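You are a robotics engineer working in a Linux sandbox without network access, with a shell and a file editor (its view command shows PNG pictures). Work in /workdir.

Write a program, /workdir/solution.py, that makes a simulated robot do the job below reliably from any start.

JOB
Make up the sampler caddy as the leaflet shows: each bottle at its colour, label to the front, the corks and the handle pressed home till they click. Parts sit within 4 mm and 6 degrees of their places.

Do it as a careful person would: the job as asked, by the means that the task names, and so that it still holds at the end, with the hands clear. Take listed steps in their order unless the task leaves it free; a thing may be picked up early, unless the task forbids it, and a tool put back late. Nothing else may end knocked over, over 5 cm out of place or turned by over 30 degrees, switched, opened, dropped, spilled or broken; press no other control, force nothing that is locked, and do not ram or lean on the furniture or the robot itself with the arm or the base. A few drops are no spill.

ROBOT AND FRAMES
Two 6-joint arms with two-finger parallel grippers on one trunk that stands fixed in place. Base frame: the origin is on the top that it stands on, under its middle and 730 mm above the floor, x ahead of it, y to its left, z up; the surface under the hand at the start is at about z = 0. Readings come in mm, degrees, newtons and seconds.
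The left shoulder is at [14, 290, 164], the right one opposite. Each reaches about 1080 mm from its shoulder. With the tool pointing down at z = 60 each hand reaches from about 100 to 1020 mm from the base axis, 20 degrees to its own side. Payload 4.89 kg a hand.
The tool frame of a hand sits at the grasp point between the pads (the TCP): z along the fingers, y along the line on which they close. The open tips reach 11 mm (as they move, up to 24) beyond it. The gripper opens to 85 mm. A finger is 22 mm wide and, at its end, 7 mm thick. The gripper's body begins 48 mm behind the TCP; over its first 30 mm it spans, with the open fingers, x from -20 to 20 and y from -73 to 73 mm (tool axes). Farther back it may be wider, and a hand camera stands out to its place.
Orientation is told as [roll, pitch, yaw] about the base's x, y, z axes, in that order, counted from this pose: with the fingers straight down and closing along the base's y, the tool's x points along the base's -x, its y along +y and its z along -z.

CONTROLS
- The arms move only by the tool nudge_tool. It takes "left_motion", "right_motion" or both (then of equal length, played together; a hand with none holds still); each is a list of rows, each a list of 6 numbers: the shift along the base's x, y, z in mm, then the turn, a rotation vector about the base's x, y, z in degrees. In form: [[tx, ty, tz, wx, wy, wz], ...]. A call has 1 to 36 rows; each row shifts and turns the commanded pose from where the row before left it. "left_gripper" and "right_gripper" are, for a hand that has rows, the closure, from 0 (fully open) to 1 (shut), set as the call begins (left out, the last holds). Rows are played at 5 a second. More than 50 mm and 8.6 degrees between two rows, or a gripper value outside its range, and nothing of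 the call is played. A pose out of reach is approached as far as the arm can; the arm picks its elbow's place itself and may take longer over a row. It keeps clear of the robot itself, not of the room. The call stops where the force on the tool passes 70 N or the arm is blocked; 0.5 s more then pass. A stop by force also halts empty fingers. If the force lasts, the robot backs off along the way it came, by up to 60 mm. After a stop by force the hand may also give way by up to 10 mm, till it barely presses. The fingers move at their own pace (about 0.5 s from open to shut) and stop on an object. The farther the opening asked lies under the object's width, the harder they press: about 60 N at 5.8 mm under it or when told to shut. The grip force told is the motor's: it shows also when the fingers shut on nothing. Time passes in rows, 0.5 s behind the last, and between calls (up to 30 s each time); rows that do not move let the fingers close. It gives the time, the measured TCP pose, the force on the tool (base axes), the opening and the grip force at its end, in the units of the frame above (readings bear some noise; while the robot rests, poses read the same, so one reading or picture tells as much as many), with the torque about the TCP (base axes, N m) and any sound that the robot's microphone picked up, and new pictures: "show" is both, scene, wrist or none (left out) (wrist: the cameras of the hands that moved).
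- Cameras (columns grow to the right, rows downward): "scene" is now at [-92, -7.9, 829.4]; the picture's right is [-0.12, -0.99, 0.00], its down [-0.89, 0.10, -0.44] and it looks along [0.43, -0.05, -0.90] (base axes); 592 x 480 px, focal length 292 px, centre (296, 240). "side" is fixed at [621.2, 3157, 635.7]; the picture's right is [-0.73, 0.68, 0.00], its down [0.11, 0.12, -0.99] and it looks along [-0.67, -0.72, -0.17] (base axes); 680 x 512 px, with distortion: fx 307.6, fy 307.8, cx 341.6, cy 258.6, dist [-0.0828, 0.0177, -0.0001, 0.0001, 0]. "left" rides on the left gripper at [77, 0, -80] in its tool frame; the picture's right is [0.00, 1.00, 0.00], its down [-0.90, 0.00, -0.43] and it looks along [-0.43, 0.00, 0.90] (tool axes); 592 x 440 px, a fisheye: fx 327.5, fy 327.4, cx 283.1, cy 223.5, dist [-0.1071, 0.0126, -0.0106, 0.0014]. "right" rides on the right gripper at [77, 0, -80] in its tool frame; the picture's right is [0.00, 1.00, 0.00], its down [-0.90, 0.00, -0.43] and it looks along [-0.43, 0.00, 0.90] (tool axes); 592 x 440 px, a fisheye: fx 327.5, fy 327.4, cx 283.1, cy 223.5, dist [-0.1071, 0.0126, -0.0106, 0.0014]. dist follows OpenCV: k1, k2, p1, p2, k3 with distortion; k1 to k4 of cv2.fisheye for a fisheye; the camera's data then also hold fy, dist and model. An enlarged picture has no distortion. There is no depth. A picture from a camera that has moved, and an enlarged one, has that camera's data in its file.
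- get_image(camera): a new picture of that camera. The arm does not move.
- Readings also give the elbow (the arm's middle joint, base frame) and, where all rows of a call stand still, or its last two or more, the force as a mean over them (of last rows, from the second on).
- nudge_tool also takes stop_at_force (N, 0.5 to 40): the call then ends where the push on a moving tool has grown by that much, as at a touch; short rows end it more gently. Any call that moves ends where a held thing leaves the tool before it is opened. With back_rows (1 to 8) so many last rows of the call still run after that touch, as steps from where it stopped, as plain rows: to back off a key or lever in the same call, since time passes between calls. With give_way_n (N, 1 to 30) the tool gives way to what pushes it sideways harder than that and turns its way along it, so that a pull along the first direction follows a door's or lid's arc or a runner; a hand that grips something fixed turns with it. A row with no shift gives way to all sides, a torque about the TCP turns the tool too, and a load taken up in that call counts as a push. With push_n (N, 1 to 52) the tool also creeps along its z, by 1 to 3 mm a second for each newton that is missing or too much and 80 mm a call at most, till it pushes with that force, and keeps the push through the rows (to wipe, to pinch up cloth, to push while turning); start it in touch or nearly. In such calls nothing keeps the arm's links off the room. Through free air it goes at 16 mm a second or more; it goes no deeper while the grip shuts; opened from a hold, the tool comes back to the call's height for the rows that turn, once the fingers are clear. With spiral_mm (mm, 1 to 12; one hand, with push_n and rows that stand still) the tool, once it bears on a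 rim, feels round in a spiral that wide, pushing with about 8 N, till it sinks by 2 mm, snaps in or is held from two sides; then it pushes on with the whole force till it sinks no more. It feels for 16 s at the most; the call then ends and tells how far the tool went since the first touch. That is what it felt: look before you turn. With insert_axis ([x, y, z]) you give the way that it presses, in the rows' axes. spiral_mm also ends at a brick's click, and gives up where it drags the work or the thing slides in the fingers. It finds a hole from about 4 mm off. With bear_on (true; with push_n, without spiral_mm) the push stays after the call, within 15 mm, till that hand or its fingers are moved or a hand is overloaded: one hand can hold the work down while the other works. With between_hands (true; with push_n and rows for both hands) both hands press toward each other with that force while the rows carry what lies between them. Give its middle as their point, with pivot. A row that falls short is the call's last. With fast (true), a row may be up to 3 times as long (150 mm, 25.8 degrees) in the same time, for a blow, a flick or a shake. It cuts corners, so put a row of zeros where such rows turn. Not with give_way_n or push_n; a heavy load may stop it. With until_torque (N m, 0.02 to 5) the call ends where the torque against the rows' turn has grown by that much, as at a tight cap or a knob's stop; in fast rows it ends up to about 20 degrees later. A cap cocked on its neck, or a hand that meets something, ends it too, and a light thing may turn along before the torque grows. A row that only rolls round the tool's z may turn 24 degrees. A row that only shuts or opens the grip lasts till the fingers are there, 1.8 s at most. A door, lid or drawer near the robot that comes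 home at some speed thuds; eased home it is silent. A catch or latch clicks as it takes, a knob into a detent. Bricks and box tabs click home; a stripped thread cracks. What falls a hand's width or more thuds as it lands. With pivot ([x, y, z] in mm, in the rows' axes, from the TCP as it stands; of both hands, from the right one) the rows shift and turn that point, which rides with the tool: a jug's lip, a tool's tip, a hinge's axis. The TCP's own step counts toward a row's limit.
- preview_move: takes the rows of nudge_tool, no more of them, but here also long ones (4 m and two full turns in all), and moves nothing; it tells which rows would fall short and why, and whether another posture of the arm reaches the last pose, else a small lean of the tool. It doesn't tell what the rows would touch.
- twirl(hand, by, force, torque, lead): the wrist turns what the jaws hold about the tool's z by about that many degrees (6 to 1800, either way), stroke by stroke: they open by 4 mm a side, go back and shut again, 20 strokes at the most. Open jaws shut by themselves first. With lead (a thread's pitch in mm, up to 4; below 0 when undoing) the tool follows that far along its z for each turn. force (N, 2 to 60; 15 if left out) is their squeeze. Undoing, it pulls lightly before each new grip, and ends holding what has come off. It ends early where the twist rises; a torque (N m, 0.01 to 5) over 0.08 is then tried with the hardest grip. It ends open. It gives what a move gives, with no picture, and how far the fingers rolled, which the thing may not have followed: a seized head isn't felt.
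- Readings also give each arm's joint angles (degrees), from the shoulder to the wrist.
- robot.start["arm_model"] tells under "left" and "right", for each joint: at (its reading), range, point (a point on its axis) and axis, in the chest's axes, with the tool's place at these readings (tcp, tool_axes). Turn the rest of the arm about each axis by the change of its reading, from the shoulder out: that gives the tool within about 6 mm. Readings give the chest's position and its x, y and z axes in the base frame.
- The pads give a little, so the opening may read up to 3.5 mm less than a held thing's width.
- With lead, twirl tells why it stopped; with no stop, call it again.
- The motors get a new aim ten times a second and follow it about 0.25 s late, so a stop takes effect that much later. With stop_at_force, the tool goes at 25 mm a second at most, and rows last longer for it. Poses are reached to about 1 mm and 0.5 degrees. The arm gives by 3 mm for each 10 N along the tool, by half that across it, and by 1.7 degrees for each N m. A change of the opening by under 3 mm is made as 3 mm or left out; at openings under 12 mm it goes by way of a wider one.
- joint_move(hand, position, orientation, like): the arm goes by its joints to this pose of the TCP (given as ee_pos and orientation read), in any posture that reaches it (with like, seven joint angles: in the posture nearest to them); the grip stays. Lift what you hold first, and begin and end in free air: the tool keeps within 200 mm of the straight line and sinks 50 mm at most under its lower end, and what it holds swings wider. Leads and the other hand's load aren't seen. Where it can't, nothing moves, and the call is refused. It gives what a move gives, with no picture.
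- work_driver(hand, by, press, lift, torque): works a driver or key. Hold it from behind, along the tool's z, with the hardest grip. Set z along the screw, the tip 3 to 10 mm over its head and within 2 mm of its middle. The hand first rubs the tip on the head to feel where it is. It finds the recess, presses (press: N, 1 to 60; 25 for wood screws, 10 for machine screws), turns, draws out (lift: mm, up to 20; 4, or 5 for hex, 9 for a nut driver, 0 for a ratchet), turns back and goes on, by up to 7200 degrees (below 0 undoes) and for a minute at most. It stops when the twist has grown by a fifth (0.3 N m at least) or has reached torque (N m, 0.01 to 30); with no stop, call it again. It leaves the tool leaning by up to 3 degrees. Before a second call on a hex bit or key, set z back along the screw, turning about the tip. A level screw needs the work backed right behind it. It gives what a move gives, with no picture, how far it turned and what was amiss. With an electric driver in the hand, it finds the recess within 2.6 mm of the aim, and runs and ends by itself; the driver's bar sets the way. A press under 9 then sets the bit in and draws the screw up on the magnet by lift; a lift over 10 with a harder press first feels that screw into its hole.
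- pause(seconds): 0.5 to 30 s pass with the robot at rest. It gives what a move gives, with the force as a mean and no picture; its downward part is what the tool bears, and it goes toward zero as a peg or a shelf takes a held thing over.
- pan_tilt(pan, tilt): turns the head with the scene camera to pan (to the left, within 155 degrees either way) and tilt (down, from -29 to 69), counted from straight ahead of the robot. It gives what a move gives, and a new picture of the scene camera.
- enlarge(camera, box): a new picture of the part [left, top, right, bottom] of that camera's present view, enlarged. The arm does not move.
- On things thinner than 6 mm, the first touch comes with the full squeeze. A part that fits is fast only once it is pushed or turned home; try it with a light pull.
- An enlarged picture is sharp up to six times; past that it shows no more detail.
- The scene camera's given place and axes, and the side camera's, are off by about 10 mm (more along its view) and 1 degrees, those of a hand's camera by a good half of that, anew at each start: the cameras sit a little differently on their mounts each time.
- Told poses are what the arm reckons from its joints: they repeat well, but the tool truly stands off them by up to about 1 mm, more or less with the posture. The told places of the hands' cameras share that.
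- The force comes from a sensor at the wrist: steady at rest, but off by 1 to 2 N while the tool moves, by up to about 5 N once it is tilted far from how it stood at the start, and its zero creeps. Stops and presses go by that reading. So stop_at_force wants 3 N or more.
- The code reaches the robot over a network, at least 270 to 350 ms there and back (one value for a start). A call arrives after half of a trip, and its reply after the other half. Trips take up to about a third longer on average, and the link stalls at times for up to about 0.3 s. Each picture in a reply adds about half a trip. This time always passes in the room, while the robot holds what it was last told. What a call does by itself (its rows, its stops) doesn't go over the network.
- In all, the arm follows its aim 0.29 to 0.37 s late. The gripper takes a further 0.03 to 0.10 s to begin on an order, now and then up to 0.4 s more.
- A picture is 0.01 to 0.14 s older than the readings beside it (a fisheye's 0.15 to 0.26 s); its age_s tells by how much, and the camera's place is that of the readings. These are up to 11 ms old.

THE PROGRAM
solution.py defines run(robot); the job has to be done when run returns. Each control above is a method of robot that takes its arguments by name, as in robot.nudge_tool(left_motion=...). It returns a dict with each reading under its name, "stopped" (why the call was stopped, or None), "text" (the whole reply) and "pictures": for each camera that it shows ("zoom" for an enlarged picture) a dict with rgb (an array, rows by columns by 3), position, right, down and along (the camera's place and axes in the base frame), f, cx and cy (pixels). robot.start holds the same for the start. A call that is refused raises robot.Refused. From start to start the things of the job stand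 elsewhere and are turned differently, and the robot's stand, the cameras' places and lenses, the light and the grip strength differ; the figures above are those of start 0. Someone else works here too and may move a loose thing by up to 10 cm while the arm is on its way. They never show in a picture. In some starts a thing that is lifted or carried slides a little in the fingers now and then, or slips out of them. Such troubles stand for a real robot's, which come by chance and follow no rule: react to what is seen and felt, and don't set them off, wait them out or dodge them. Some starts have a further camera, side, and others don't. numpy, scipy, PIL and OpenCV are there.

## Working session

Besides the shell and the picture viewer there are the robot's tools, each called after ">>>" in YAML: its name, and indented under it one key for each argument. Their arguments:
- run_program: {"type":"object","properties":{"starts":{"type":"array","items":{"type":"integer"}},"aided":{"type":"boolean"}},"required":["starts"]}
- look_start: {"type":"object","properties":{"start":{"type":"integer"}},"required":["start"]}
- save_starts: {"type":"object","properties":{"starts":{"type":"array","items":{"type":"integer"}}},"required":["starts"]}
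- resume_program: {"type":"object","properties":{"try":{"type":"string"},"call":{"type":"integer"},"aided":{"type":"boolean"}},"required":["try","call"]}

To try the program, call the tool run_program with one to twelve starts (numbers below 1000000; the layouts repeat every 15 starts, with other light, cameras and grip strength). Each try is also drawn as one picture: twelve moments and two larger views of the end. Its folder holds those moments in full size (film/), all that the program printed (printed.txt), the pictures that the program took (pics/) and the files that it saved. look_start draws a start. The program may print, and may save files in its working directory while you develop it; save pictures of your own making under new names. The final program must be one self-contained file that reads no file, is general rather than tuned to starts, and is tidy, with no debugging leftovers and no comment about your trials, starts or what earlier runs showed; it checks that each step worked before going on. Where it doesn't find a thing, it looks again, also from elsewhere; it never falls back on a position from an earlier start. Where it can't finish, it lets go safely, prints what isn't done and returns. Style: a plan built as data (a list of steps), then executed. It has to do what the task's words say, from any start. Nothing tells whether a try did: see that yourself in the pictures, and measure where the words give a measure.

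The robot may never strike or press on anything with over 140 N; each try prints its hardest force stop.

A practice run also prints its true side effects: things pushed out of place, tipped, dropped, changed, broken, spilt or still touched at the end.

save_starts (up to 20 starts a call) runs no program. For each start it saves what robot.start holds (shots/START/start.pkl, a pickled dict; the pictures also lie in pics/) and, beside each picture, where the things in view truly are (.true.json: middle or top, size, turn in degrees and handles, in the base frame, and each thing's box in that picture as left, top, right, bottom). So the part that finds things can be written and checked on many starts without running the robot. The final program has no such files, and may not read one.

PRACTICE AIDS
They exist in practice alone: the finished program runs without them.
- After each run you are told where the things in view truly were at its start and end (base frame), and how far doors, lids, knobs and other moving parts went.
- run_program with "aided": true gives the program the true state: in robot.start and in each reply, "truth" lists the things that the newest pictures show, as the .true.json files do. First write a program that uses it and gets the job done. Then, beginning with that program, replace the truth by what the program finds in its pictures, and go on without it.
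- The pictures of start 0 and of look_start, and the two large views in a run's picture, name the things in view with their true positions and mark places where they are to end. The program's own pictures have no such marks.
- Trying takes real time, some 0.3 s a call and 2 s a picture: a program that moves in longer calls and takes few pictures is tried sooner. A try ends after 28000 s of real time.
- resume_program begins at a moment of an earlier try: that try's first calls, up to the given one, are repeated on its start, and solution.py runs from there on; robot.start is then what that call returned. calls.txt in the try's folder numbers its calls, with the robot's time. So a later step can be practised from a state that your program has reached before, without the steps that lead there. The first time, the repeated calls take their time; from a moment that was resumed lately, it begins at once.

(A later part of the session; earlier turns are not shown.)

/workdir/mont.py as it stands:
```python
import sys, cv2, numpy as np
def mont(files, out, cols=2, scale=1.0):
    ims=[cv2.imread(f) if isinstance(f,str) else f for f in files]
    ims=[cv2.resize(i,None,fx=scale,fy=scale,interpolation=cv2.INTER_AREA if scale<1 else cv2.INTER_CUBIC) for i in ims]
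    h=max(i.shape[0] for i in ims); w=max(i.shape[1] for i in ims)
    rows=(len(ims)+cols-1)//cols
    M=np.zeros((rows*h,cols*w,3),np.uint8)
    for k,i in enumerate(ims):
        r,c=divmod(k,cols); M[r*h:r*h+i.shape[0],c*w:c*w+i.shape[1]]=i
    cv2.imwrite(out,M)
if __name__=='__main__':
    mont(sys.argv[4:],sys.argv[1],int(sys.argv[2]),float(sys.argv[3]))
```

```bash
cd /workdir && cat src/60_job.py devhooks.py build.py dev.py; ls src
```

```text
# ---------------------------------------------------------------- the job

CLEAR_HEIGHT = 172.0


def grip_pose(kind, yaw, pitch):
    """The tool in the part's frame, with the lowest corner of the fingers at the kind's height for it."""
    axes, lean = pointing_down(yaw, pitch), np.sin(np.radians(pitch))
    tips = turn(EZ, yaw) @ (-9 * lean, 0, kind.tips + 11 * abs(lean))
    return frame(tips - fingertip(kind.width) * axes[:, 2], axes)


def backed_off(pose, distance):
    return shifted(pose, -distance * pose[:3, 2])


def camera_at(target, distance, yaw, pitch):
    """The tool pose at which the camera looks at target from that distance."""
    axes = pointing_down(yaw, pitch)
    return frame(target - axes @ (CAMERA[:3, 3] + distance * CAMERA[:3, 2]), axes)


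class Job:
    def __init__(self, robot):
        self.robot = robot
        self.hands = [Hand(robot, "left", 150), Hand(robot, "right", 25)]
        self.caddy = Part(CADDY, "caddy")
        self.parts = []
        self.active = None

    def known(self):
        return [part for part in [self.caddy] + self.parts if part.pose is not None]

    def park(self, hand):
        hand.travel(hand.pose_at(np.array([-5.0 * hand.side, 400, 600, 0, 0, 0])), 330)

    def use(self, hand):
        if self.active is not hand:
            for other in self.hands:
                if other is not hand:
                    self.park(other)
            self.active = hand

    def survey(self):
        hand = self.hands[0]
        self.use(hand)
        views = []
        for target, distance, yaw, pitch in [((260, 300, 0), 440, 0, 10), ((270, 130, 0), 440, 0, 30), ((330, -60, 0), 440, -20, 10),
                                             ((320, -270, 0), 400, -90, 0), ((320, -330, 0), 380, -30, 0), ((320, -330, 0), 380, -130, 0)]:
            pose = camera_at(np.array(target), distance, yaw, pitch)
            print('survey', pose[:3, 3], hand.strain(pose), hand.posture(pose))  # dev
            if hand.strain(pose) < 5:
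                hand.travel(pose, 250, FULL_OPENING)
                views.append(hand.look())
        truth_parts(self)

    def calibrate(self, hand):
        self.use(hand)
        middle, views = apply(self.caddy.pose, (0, 0, 60)), []
        azimuth = hand.posture(camera_at(middle, 250, 0, 0))[0]
        for spin, distance, pitches in ((-130, 230, (0, 10, 20)), (-45, 310, (25, 15, 35)), (40, 220, (-10, 5, 20)), (125, 250, (15, 0, 30))):
            poses = [camera_at(middle, distance, azimuth + spin, pitch) for pitch in pitches]
            pose = min(poses, key=lambda p: round(hand.strain(p)))
            print('calib', pose[:3, 3], hand.strain(pose))  # dev
            hand.travel(pose, 200, FULL_OPENING)
            views.append(hand.look(self.caddy.points(), 25))
        freedom = [(self.caddy, self.caddy.pose, [5, 5, 0.2, 0.05, 0.05, 2]), (hand.mount, np.eye(4), [5, 5, 5, 0.6, 0.6, 0.6])]
        freedom += [(view.slack, np.eye(4), [0.3, 0.3, 0.3, 0.05, 0.05, 0.05]) for view in views]
        refine(views, [self.caddy], freedom, self.known(), (7, 5, 4, 3, 2, 1, 0.5, 0.3, 0.2))
        print('mount', untwist(hand.mount.pose), [round(float(support([v], self.caddy, self.known())), 2) for v in views], [untwist(v.slack.pose) for v in views])  # dev
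        hand.calibrated = True

    def clash(self, tool, opening, part):
        """A cost for the hand coming too near to other parts."""
        shape = gripper_shape(opening)
        shape.solid((20, -28, -115), (102, 28, -60))
        points = np.vstack([other.points() for other in self.known() if other is not part])
        return max(0, 7 - shape.distance(apply(inverse(tool), points)).min()) ** 2 / 3

    def choose(self, part, slot):
        kind, options = part.kind, []
        for hand, yaw, pitch in itertools.product(self.hands, kind.grip_yaws, (0, 15, 25, 35, -15)):
            grip = grip_pose(kind, yaw, pitch)
            tool = part.pose @ grip
            cost = (hand is not self.hands[0]) * 6 + (pitch / 22) ** 2 + (pitch < 0) * 0.5 + hand.strain(tool) + hand.strain(backed_off(tool, 55))
            if kind is BOTTLE:
                cost += ((yaw - 90) / 25) ** 2
            if cost > 50:
                continue
            cost += self.clash(tool, kind.width + 24, part)
            for spin in kind.symmetry:
                seat = slot @ upright(0, 0, 0, spin)
                end = self.caddy.pose @ seat @ grip
                extra = hand.strain(end) + hand.strain(shifted(end, (0, 0, 50)))
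                if extra < 50:
                    extra += self.clash(end, kind.width + 10, part) + abs(hand.posture(end)[5] - hand.posture(tool)[5]) / 400
                    extra += abs(hand.posture(hand.pose)[5] - hand.posture(tool)[5]) / 600
                    if kind is CORK:
                        extra += np.sin(np.radians(yaw + spin)) ** 2
                    options.append((cost + extra, hand, grip, seat, (yaw, pitch, spin)))
        options.sort(key=lambda option: option[0])
        for cost, hand, grip, seat, tag in options[:12]:
            self.use(hand)
            tool = part.pose @ grip
            ok = hand.reaches(hand.route(hand.aim, backed_off(tool, 55), CLEAR_HEIGHT + 25) + [tool])
            print('choose', part.name, round(cost, 2), hand.name, tag, ok)  # dev
            if ok:
                return hand, grip, seat
        raise Fault(f"no way to take the {part.name}")

    def fit_resting(self, view, part, reach):
        spin, before = 0 if part.kind is CORK else reach * 0.6, part.pose
        search([view], part, [reach, reach, 0, 0, 0, spin], self.known())
        near = part is self.caddy and np.abs(part.away_from(before)).max() < 1.5
        freedom = [(part, before, [0.6, 0.6, 0.1, 0.03, 0.03, 0.4]) if near else (part, part.pose, [3, 3, 0.1, 0.03, 0.03, 0.01 + spin]),
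                   (view.slack, np.eye(4), [0.05, 0.05, 0.4, 0.02, 0.02, 0.02])]
        refine([view], [part], freedom, self.known())
        quality = support([view], part, self.known())
        note_fit('rest', view, part, quality, self)  # dev
        return quality

    def fit_held(self, view, part):
        """Keep to the pose that the part was taken in, unless the picture shows that it has slid."""
        before, others, spin = part.pose, self.known(), 2 if part.kind is BOTTLE else 0.6
        refine([view], [part], [(part, before, [0.3, 0.3, 0.3, 1, 0.3, spin])], others)
        firm, quality = part.pose, support([view], part, others)
        part.pose = before
        search([view], part, [10, 0.5, 12, 3, 10, 2 * spin], others)
        refine([view], [part], [(part, part.pose, [3, 0.3, 3, 1, 3, spin])], others)
        slid = support([view], part, others)
        print('     firm %.2f slid %.2f' % (quality, slid), part.away_from(before))  # dev
        if slid < quality + 0.06:
            part.pose = firm
        note_fit('held', view, part, max(slid, quality), self, before)  # dev
        return max(slid, quality)

    def track_caddy(self, view, reach):
        before = self.caddy.pose
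        quality = self.fit_resting(view, self.caddy, reach)
        if quality < 0.6:
            self.caddy.pose = before
        for part in self.parts:
            if part.slot is not None:
                part.pose = self.caddy.pose @ part.slot
        return quality >= 0.6

    def pick(self, part, slot):
        kind = part.kind
        hand, grip, seat = self.choose(part, slot)
        if not hand.calibrated:
            self.calibrate(hand)
        hand.travel(backed_off(part.pose @ grip, 55), CLEAR_HEIGHT + 25, kind.width + 24)
        before = part.pose
        if self.fit_resting(hand.look(part.points(), 20), part, 6) < 0.65:
            part.pose = before
            self.lost(hand, part)
            raise Fault(f"the {part.name} is not where it was")
        tool = part.pose @ grip
        if not hand.creep([(backed_off(tool, 40), 5), (tool, 5), (tool, 5)], 6):
            hand.move(backed_off(tool, 55))
            raise Fault(f"the fingers met something on the way to the {part.name}")
        hand.fingers(0)
        if abs(hand.opening - kind.width) > 2.5:
            hand.fingers(kind.width + 24)
            hand.move(backed_off(tool, 55))
            raise Fault(f"the fingers missed the {part.name}")
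        error = untwist(inverse(hand.pose) @ tool)
        print('  grasp error', error, hand.opening, hand.reply[hand.name + '_grip_force'])  # dev
        error[[1, 3] if kind is BOTTLE else [1, 3, 5]] = 0
        part.pose, part.hand, part.sunk = twist(error) @ inverse(grip), hand, 0.0
        part.pivot = inverse(part.pose) @ frame((0, 0, 12))
        return seat

    def carrying(self, part, seat, height):
        """The tool pose that holds the part over its seat with its foot at this height."""
        goal = self.caddy.pose @ seat
        return shifted(goal, (0, 0, height - goal[2, 3])) @ inverse(part.pose)

    def lookout(self, hand, pose):
        """A pose near this one from which much of the caddy can be seen."""
        def worth(offset):
            tool = shifted(pose, turn(EZ, heading(pose[:3, 0])) @ offset)
            seen = Sight(hand, tool, hand.lens).visible(self.caddy, self.known())[1]
            return min(seen.sum(), 170) - 0.3 * np.linalg.norm(offset) - 20 * hand.strain(tool), tool
        return max(map(worth, itertools.product((0, -40, 40), (0, -55, 55), (0,))), key=lambda pair: pair[0])[1]

    def bring(self, part, seat, lift):
        hand = part.hand
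        for _ in range(3):
            high = self.lookout(hand, self.carrying(part, seat, CLEAR_HEIGHT))
            hand.travel(high, high[2, 3], lift=lift)
            view, lift = hand.look(np.vstack([self.caddy.points(), part.points()]), 15), 0
            self.fit_held(view, part)
            if self.track_caddy(view, 8):
                return
            self.lost(hand, self.caddy)
        raise Fault("the caddy cannot be found")

    def insert(self, part, seat):
        """Lower the held part into its seat; tells how far above it the part came to bear."""
        hand, kind, bottom = part.hand, part.kind, seat[2, 3]
        above = self.carrying(part, seat, kind.entry + 14)
        hand.travel(above, hand.aim[2, 3] - 20)
        cell = apply(self.caddy.pose @ upright(seat[0, 3], 0, 40), list(itertools.product((-45, 45), (-30, 30), (0,))))
        view = hand.look(np.vstack([part.points(), cell]), 15)
        self.fit_held(view, part)
        if kind in (DIVIDER, BOTTLE) and not self.track_caddy(view, 2):
            return np.inf
        hand.settle(self.carrying(part, seat, kind.entry + 5))
        note_truth(self, hand, part, seat)  # dev
        heights = [(kind.entry - 6, 1.5), (min(kind.entry - 7, bottom + 5), 5), (bottom - 3, 1.5)]
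        hand.creep([(self.carrying(part, seat, height), step) for height, step in heights], 4.5)
        print('  depth', part.world()[2, 3] - bottom, hand.force)  # dev
        if part.world()[2, 3] - bottom > 7:
            hand.push(8, 4, spiral_mm=2.5)
            print('  SPIRAL', part.world()[2, 3] - bottom, hand.force)  # dev
        return part.world()[2, 3] - bottom

    def put(self, part, seat):
        hand, kind = part.hand, part.kind
        for attempt in range(4):
            self.bring(part, seat, 25 if attempt == 0 else max(5, kind.entry + 8 - part.world()[2, 3]))
            if self.insert(part, seat) < 7:
                break
        else:
            raise Fault(f"the {part.name} does not go in")
        hand.fingers(kind.width + 10)
        part.pose, part.hand, part.pivot, part.slot = self.caddy.pose @ seat, None, np.eye(4), seat
        hand.move(backed_off(hand.aim, 45), 20)
        view = hand.look(self.caddy.points(), 15)
        self.track_caddy(view, 3)
        before = part.pose
        search([view], part, [3, 3, 5, 2, 2, 3], self.known())
        refine([view], [part], [(part, before, [1, 1, 2, 1, 1, 2])], self.known())
        note_fit('placed', view, part, support([view], part, self.known()), self, before)  # dev
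        if kind in (CORK, HANDLE):
            self.press(hand, part)
        part.pose = before

    def press(self, hand, part):
        top = apply(part.pose, (0, 0, part.kind.height))
        tool = frame(top + (0, 0, fingertip(0)), pointing_down(heading(-hand.pose[:3, 0])))
        hand.move(shifted(tool, (0, 0, 14)), opening=0)
        hand.creep([(shifted(tool, (0, 0, 5)), 4), (shifted(tool, (0, 0, -6)), 2)], 4)
        print('  touch', hand.pose[2, 3] - tool[2, 3], hand.heard)  # dev
        for force in (15, 25, 35, 45, 52):
            hand.push(force, 4)
            print('  push', force, hand.pose[2, 3] - tool[2, 3], hand.force, hand.heard)  # dev
            if hand.heard and force >= 45:
                break
        hand.move(shifted(tool, (0, 0, 20)), 10)
        print('  after', hand.heard, row(hand.pose, shifted(tool, (0, 0, 20))))  # dev
        hand.heard.clear()

    def lost(self, hand, part):
        spot = np.r_[part.world()[:2, 3], 0]
        poses = [camera_at(spot, 400, heading(-hand.pose[:3, 0]) + yaw, pitch) for pitch in (0, 15, 30) for yaw in (0, 45, -45)]
        if part is not self.caddy:
            hand.travel(min(poses, key=lambda pose: round(hand.strain(pose))), 250, FULL_OPENING)
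        hand.look()
        truth_update(self, part)

    def fit(self, kind, name, x, z):
        slot = upright(x, 0, z)
        for _ in range(4):
            try:
                part = [part for part in self.parts if part.name == name and part.slot is None][0]
                self.put(part, self.pick(part, slot))
                return
            except Fault as fault:
                print("RETRY:", fault)
                if part.hand is not None:
                    hand = part.hand
                    print('holding', hand.opening, part.world()[:3, 3], hand.reply['stopped'])
                    hand.look()
                    if hand.opening > 2:
                        raise
                    part.pose, part.hand, part.pivot = part.world(), None, np.eye(4)
                    self.robot.pause(seconds=1.5)
                    self.lost(hand, part)
                    if not TRUTH.get('upright'):
                        return self.parts.remove(part)


def run(robot):
    job = Job(robot)
    try:
        job.survey()
        job.calibrate(job.hands[0])
        for k in (-1, 0, 1):
            job.fit(DIVIDER, "divider", k * PITCH, FLOOR)
        for k, name in zip((-1.5, -0.5, 0.5, 1.5), ("lemon", "melon", "pistachio", "aniseed")):
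            job.fit(BOTTLE, name + " bottle", k * PITCH, FLOOR)
        job.fit(YOKE, "yoke", 0, POST)
        for k in (-1.5, -0.5, 0.5, 1.5):
            job.fit(CORK, "cork", k * PITCH, FLOOR + BOTTLE_HEIGHT - STEM + 1.5)
        job.fit(HANDLE, "handle", 0, POST + YOKE_THICK - PIN + 1)
        job.park(job.active)
    except Fault as fault:
        print("gave up:", fault)
    finally:
        note_end()  # dev


# dev hooks
import pickle, time
np.set_printoptions(precision=2, suppress=True, linewidth=200)
LOG = dict(views=[], fits=[], truth={})
TRUTH = {}
NAMES = {'sampler caddy': 'caddy', 'caddy divider': 'divider', 'neck yoke': 'yoke', 'wood topped cork': 'cork', 'caddy handle': 'handle',
         'lemon sampler bottle': 'lemon bottle', 'melon sampler bottle': 'melon bottle', 'pistachio sampler bottle': 'pistachio bottle', 'aniseed sampler bottle': 'aniseed bottle'}
def kind_of(name):
    return dict(caddy=CADDY, divider=DIVIDER, yoke=YOKE, cork=CORK, handle=HANDLE, bottle=BOTTLE)[name.split()[-1]]
def things(truth):
    if truth is None: return []
    if isinstance(truth, dict): truth = truth.get('things', sum([v if isinstance(v, list) else v.get('things', []) for v in truth.values() if isinstance(v, (list, dict))], []))
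    return [t for t in truth if t['name'] in NAMES]
def note_call(hand, chunk, options):
    r = hand.reply
    extra = {k: v for k, v in r.items() if k not in ('text', 'pictures', 'truth', 'stopped', 'clock') and not k.startswith(('left', 'right', 'chest', 'head', 'stopped'))}
    touch = 'changed by as much' in (r['stopped'] or '')
    if extra or not touch and (r['stopped'] or apart(hand.pose, chunk[-1])[0] > 3 and 'push_n' not in options):
        print('   [%.0f]' % r['clock'], hand.name, 'at', hand.pose[:3, 3], 'off', row(hand.pose, chunk[-1]), 'f', hand.force, 'w', hand.opening, (r['stopped'] or '')[:160], extra)
    LOG['clock'] = r['clock']
def note_view(view, reply):
    pic = reply['pictures'].get('zoom') or reply['pictures'][view.hand.name]
    view.index = len(LOG['views']); view.truth = things(reply.get('truth'))
    LOG['views'].append(dict(pic={**pic, 'rgb': cv2.imencode('.jpg', pic['rgb'], [cv2.IMWRITE_JPEG_QUALITY, 97, cv2.IMWRITE_JPEG_SAMPLING_FACTOR, cv2.IMWRITE_JPEG_SAMPLING_FACTOR_444])[1]}, tool=view.tool, w=view.hand.opening, hand=view.hand.name, mount=view.mount.pose.copy(), truth=view.truth, clock=LOG.get('clock')))
    for t in view.truth:
        seen = TRUTH.setdefault('seen', [])
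        if np.linalg.norm(view.tool[:3, 3] - t['centre']) > 90 or view.hand.opening > 44:
            if not any(u['name'] == t['name'] and np.linalg.norm(np.subtract(u['centre'], t['centre'])) < 4 and abs(wrap(u['yaw'] - t['yaw'])) < 5 for u in seen):
                seen.append(t)
                if view.index > 5: print('     NEW PLACE', t['name'], t['centre'], t['yaw'], 'tilt', t['tilt'])
    TRUTH['last'] = view.truth
    TRUTH.setdefault('all', []).extend(view.truth)
def true_pose(t):
    kind = kind_of(NAMES[t['name']])
    z = kind.rest if abs(t['foot_top_z'][0] - kind.rest) < 1.1 else t['foot_top_z'][0]
    return upright(t['centre'][0], t['centre'][1], z, t['yaw'])
def nearest_truth(part, truth):
    middle = apply(part.world(), (0, 0, part.kind.height / 2))
    c = [t for t in truth if NAMES[t['name']] == part.name]
    return min(c, key=lambda t: np.linalg.norm(middle - t['centre'])) if c else None
def note_fit(tag, view, part, quality, job, before=None):
    t = nearest_truth(part, view.truth); w = part.world(); s = ''
    if t:
        s = 'vs truth %s yaw %.1f tilt %s' % (apply(w, (0, 0, part.kind.height / 2)) - t['centre'], wrap(heading(w[:, 0]) - t['yaw'], 360 if part.kind in (BOTTLE, CADDY) else 180), t['tilt'])
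    print('  [%.0f] v%d %s %s q=%.2f' % (LOG.get('clock', 0), view.index, tag, part.name, quality), w[:3, 3], '' if before is None else 'moved %s' % part.away_from(before), s)
    LOG['fits'].append(dict(view=view.index, tag=tag, name=part.name, pose=part.pose.copy(), held=part.hand is not None, q=quality, slack=view.slack.pose.copy(),
                            others=[(p.name, p.pose.copy(), p.hand is not None) for p in job.known() if p is not part]))
def note_truth(job, hand, part, seat):
    print('  entry offset', row(job.caddy.pose @ seat, part.world()))
def truth_parts(job):
    for t in TRUTH['all'] + things(job.robot.start.get('truth')):
        name = NAMES[t['name']]; pose = true_pose(t)
        if name == 'caddy': job.caddy.pose = pose
        elif not any(p.name == name and np.linalg.norm(p.pose[:3, 3] - pose[:3, 3]) < 20 for p in job.parts):
            job.parts.append(Part(kind_of(name), name, pose))
    print('parts', [(p.name, p.pose[:2, 3]) for p in job.known()])
def truth_update(job, part):
    others = [p for p in job.parts if p is not part and p.name == part.name]
    c = [t for t in TRUTH['last'] if NAMES[t['name']] == part.name and not any(np.linalg.norm(p.world()[:2, 3] - t['centre'][:2]) < 8 for p in others)]
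    t = nearest_truth(part, c)
    print('TRUTH UPDATE', part.name, part.pose[:3, 3], heading(part.pose[:, 0]), t)
    TRUTH['upright'] = bool(t) and t['tilt'] < 5
    if t: part.pose = true_pose(t)
def note_end():
    pickle.dump(LOG, open('log.pkl', 'wb'))
import glob,sys
final='final' in sys.argv
text=''.join(open(f).read() for f in sorted(glob.glob('/workdir/src/*.py')))
if final: text=''.join(l for l in text.splitlines(True) if not l.rstrip().endswith('# dev'))
else: text+=open('/workdir/devhooks.py').read()+''.join(open(f).read() for f in sys.argv[1:])
open('/workdir/solution.py','w').write(text); compile(text,'solution.py','exec'); print(len(text.splitlines()),'lines')
import pickle, glob, sys, os
from mont import mont
for _f in sorted(glob.glob('/workdir/src/*.py')):
    exec(compile(open(_f).read(),_f,'exec'))
np.set_printoptions(precision=2,suppress=True,linewidth=170)
class FakeHand:
    def __init__(s,pose,opening=85,mount=None): s.pose,s.opening,s.mount=pose,opening,mount or Body()
def logview(l,mount=None):
    return View(l['pic'],FakeHand(frame(l['p'],l['R']),l.get('w',85),mount))
def draw(view,bodies,others=(),scale=1,tol=0.5,gr=False):
    im=cv2.cvtColor(view.rgb,cv2.COLOR_RGB2BGR); im=cv2.resize(im,None,fx=scale,fy=scale,interpolation=cv2.INTER_CUBIC)
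    for e in edges_of([view],bodies,others,3):
        near=np.abs(e.offsets)<np.maximum(tol*e.scale,1.0)[:,None]; ok=(e.strength*near).max(1)>0
        for p,n,o in zip(e.pixels,e.normals,ok):
            t=np.array([-n[1],n[0]])*2; q=lambda x:tuple(int(v) for v in np.rint(((x+.5)*scale-.5)*16))
            cv2.line(im,q(p-t),q(p+t),(0,255,0) if o else (0,0,255),1,cv2.LINE_AA,4)
    return im
def measure(views,build,dims,bodies,freedom,free_dims,others=(),spreads=(2,1.5,1,.7,.5,.3,.2,.15,.15),sig=3.):
    """fit dims of a shape together with poses"""
    memo=[]; orig=Shape.pieces; state={'k':0}
    def pieces(self,length):
        if state['k']>=len(memo): memo.append(orig(self,length))
        state['k']+=1; return memo[state['k']-1]
    def make(d):
        state['k']=0; Shape.pieces=pieces
        try: return build(**d)
        finally: Shape.pieces=orig
    d0=dict(dims); dims=dict(dims)
    prior=np.r_[np.concatenate([1/np.square(s) for _,_,s in freedom]),np.full(len(free_dims),1/sig**2)]
    for spread in spreads:
        sh=make(dims)
        for b in bodies: b.shape=sh
        alts=[make({**dims,k:dims[k]+.05}) for k in free_dims]
        found=edges_of(views,bodies,others,3*spread+1); slopes=[]
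        for e in found:
            parts=[e.jacobian(b) for b,_,_ in freedom]; pl=e.view.place(e.body); eye=inverse(pl)[:3,3]
            ex=[((a.outline(eye)[e.index]-e.points)*20*(e.slope@pl[:3,:3])).sum(1)[:,None] for a in alts]
            slopes.append(np.hstack([np.zeros((e.count,6)) if p is None else p for p in parts]+ex))
        away=np.r_[np.concatenate([b.away_from(x) for b,x,_ in freedom]),[dims[k]-d0[k] for k in free_dims]]
        step=np.zeros(len(prior))
        for _ in range(8):
            N=np.diag(prior); pull=-prior*away
            for e,s in zip(found,slopes):
                o,w=e.match(s@step,spread); w=w/(.36+(.15*e.scale)**2); N+=s.T@(s*w[:,None]); pull+=s.T@(w*o)
            step=np.linalg.solve(N,pull)
        for k,(b,_,_) in enumerate(freedom): b.step(step[6*k:6*k+6])
        for k,s in zip(free_dims,step[6*len(freedom):]): dims[k]+=s
    sd=np.sqrt(np.diag(np.linalg.inv(N)))[6*len(freedom):]
    print('  '.join(f'{k}={dims[k]:.2f}({s:.2f})' for k,s in zip(free_dims,sd)))
    for b in bodies: b.shape=make(dims)
    return dims
def kind_of(name):
    return dict(caddy=CADDY, divider=DIVIDER, yoke=YOKE, cork=CORK, handle=HANDLE, bottle=BOTTLE)[name.split()[-1]]
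class Log:
    def __init__(s,run):
        s.dir=glob.glob(f'/workdir/runs/{run:03d}_*')[0]; s.log=pickle.load(open(s.dir+'/log.pkl','rb')); s.fits=s.log['fits']; s.n=len(s.log['views'])
    def view(s,i,mount=None):
        l=s.log['views'][i]; pic={**l['pic'],'rgb':cv2.imdecode(l['pic']['rgb'],1)}
        v=View(pic,FakeHand(l['tool'],l['w'],mount or Body(pose=l['mount'].copy()))); v.truth=l['truth']; v.index=i; return v
    def fit(s,k):
        f=s.fits[k]; v=s.view(f['view']); v.slack.pose=f['slack'].copy()
        def mk(n,p,h):
            q=Part(kind_of(n),n,p.copy())
            if h: q.hand=v.hand; q.pivot=inverse(q.pose)@frame((0,0,12))
            return q
        return v,mk(f['name'],f['pose'],f['held']),[mk(*o) for o in f['others']]
    def find(s,view,tag=None,name=None):
        return [k for k,f in enumerate(s.fits) if f['view']==view and tag in (None,f['tag']) and name in (None,f['name'])]
    def show(s,views,out='tmp/a.png',cols=3,scale=1,plain=False):
        ims=[]
        for i in views:
            ks=s.find(i); v=s.view(i); im=cv2.cvtColor(v.rgb,cv2.COLOR_RGB2BGR)
            if ks and not plain:
                fs=[s.fit(k) for k in ks]; v=fs[-1][0]; bodies=list({p.name:p for _,p,_ in fs}.values())
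                im=draw(v,bodies,[o for o in fs[-1][2] if not any(o.name==b.name and np.allclose(o.pose,b.pose,atol=12) for b in bodies)])
            cv2.putText(im,str(i),(5,22),0,.8,(255,255,255),2); ims.append(im)
        mont(ims,out,cols,scale)
10_geometry.py
20_vision.py
30_parts.py
40_hand.py
60_job.py
```

```bash
cd /workdir && python3 build.py
```

```text
1088 lines
```

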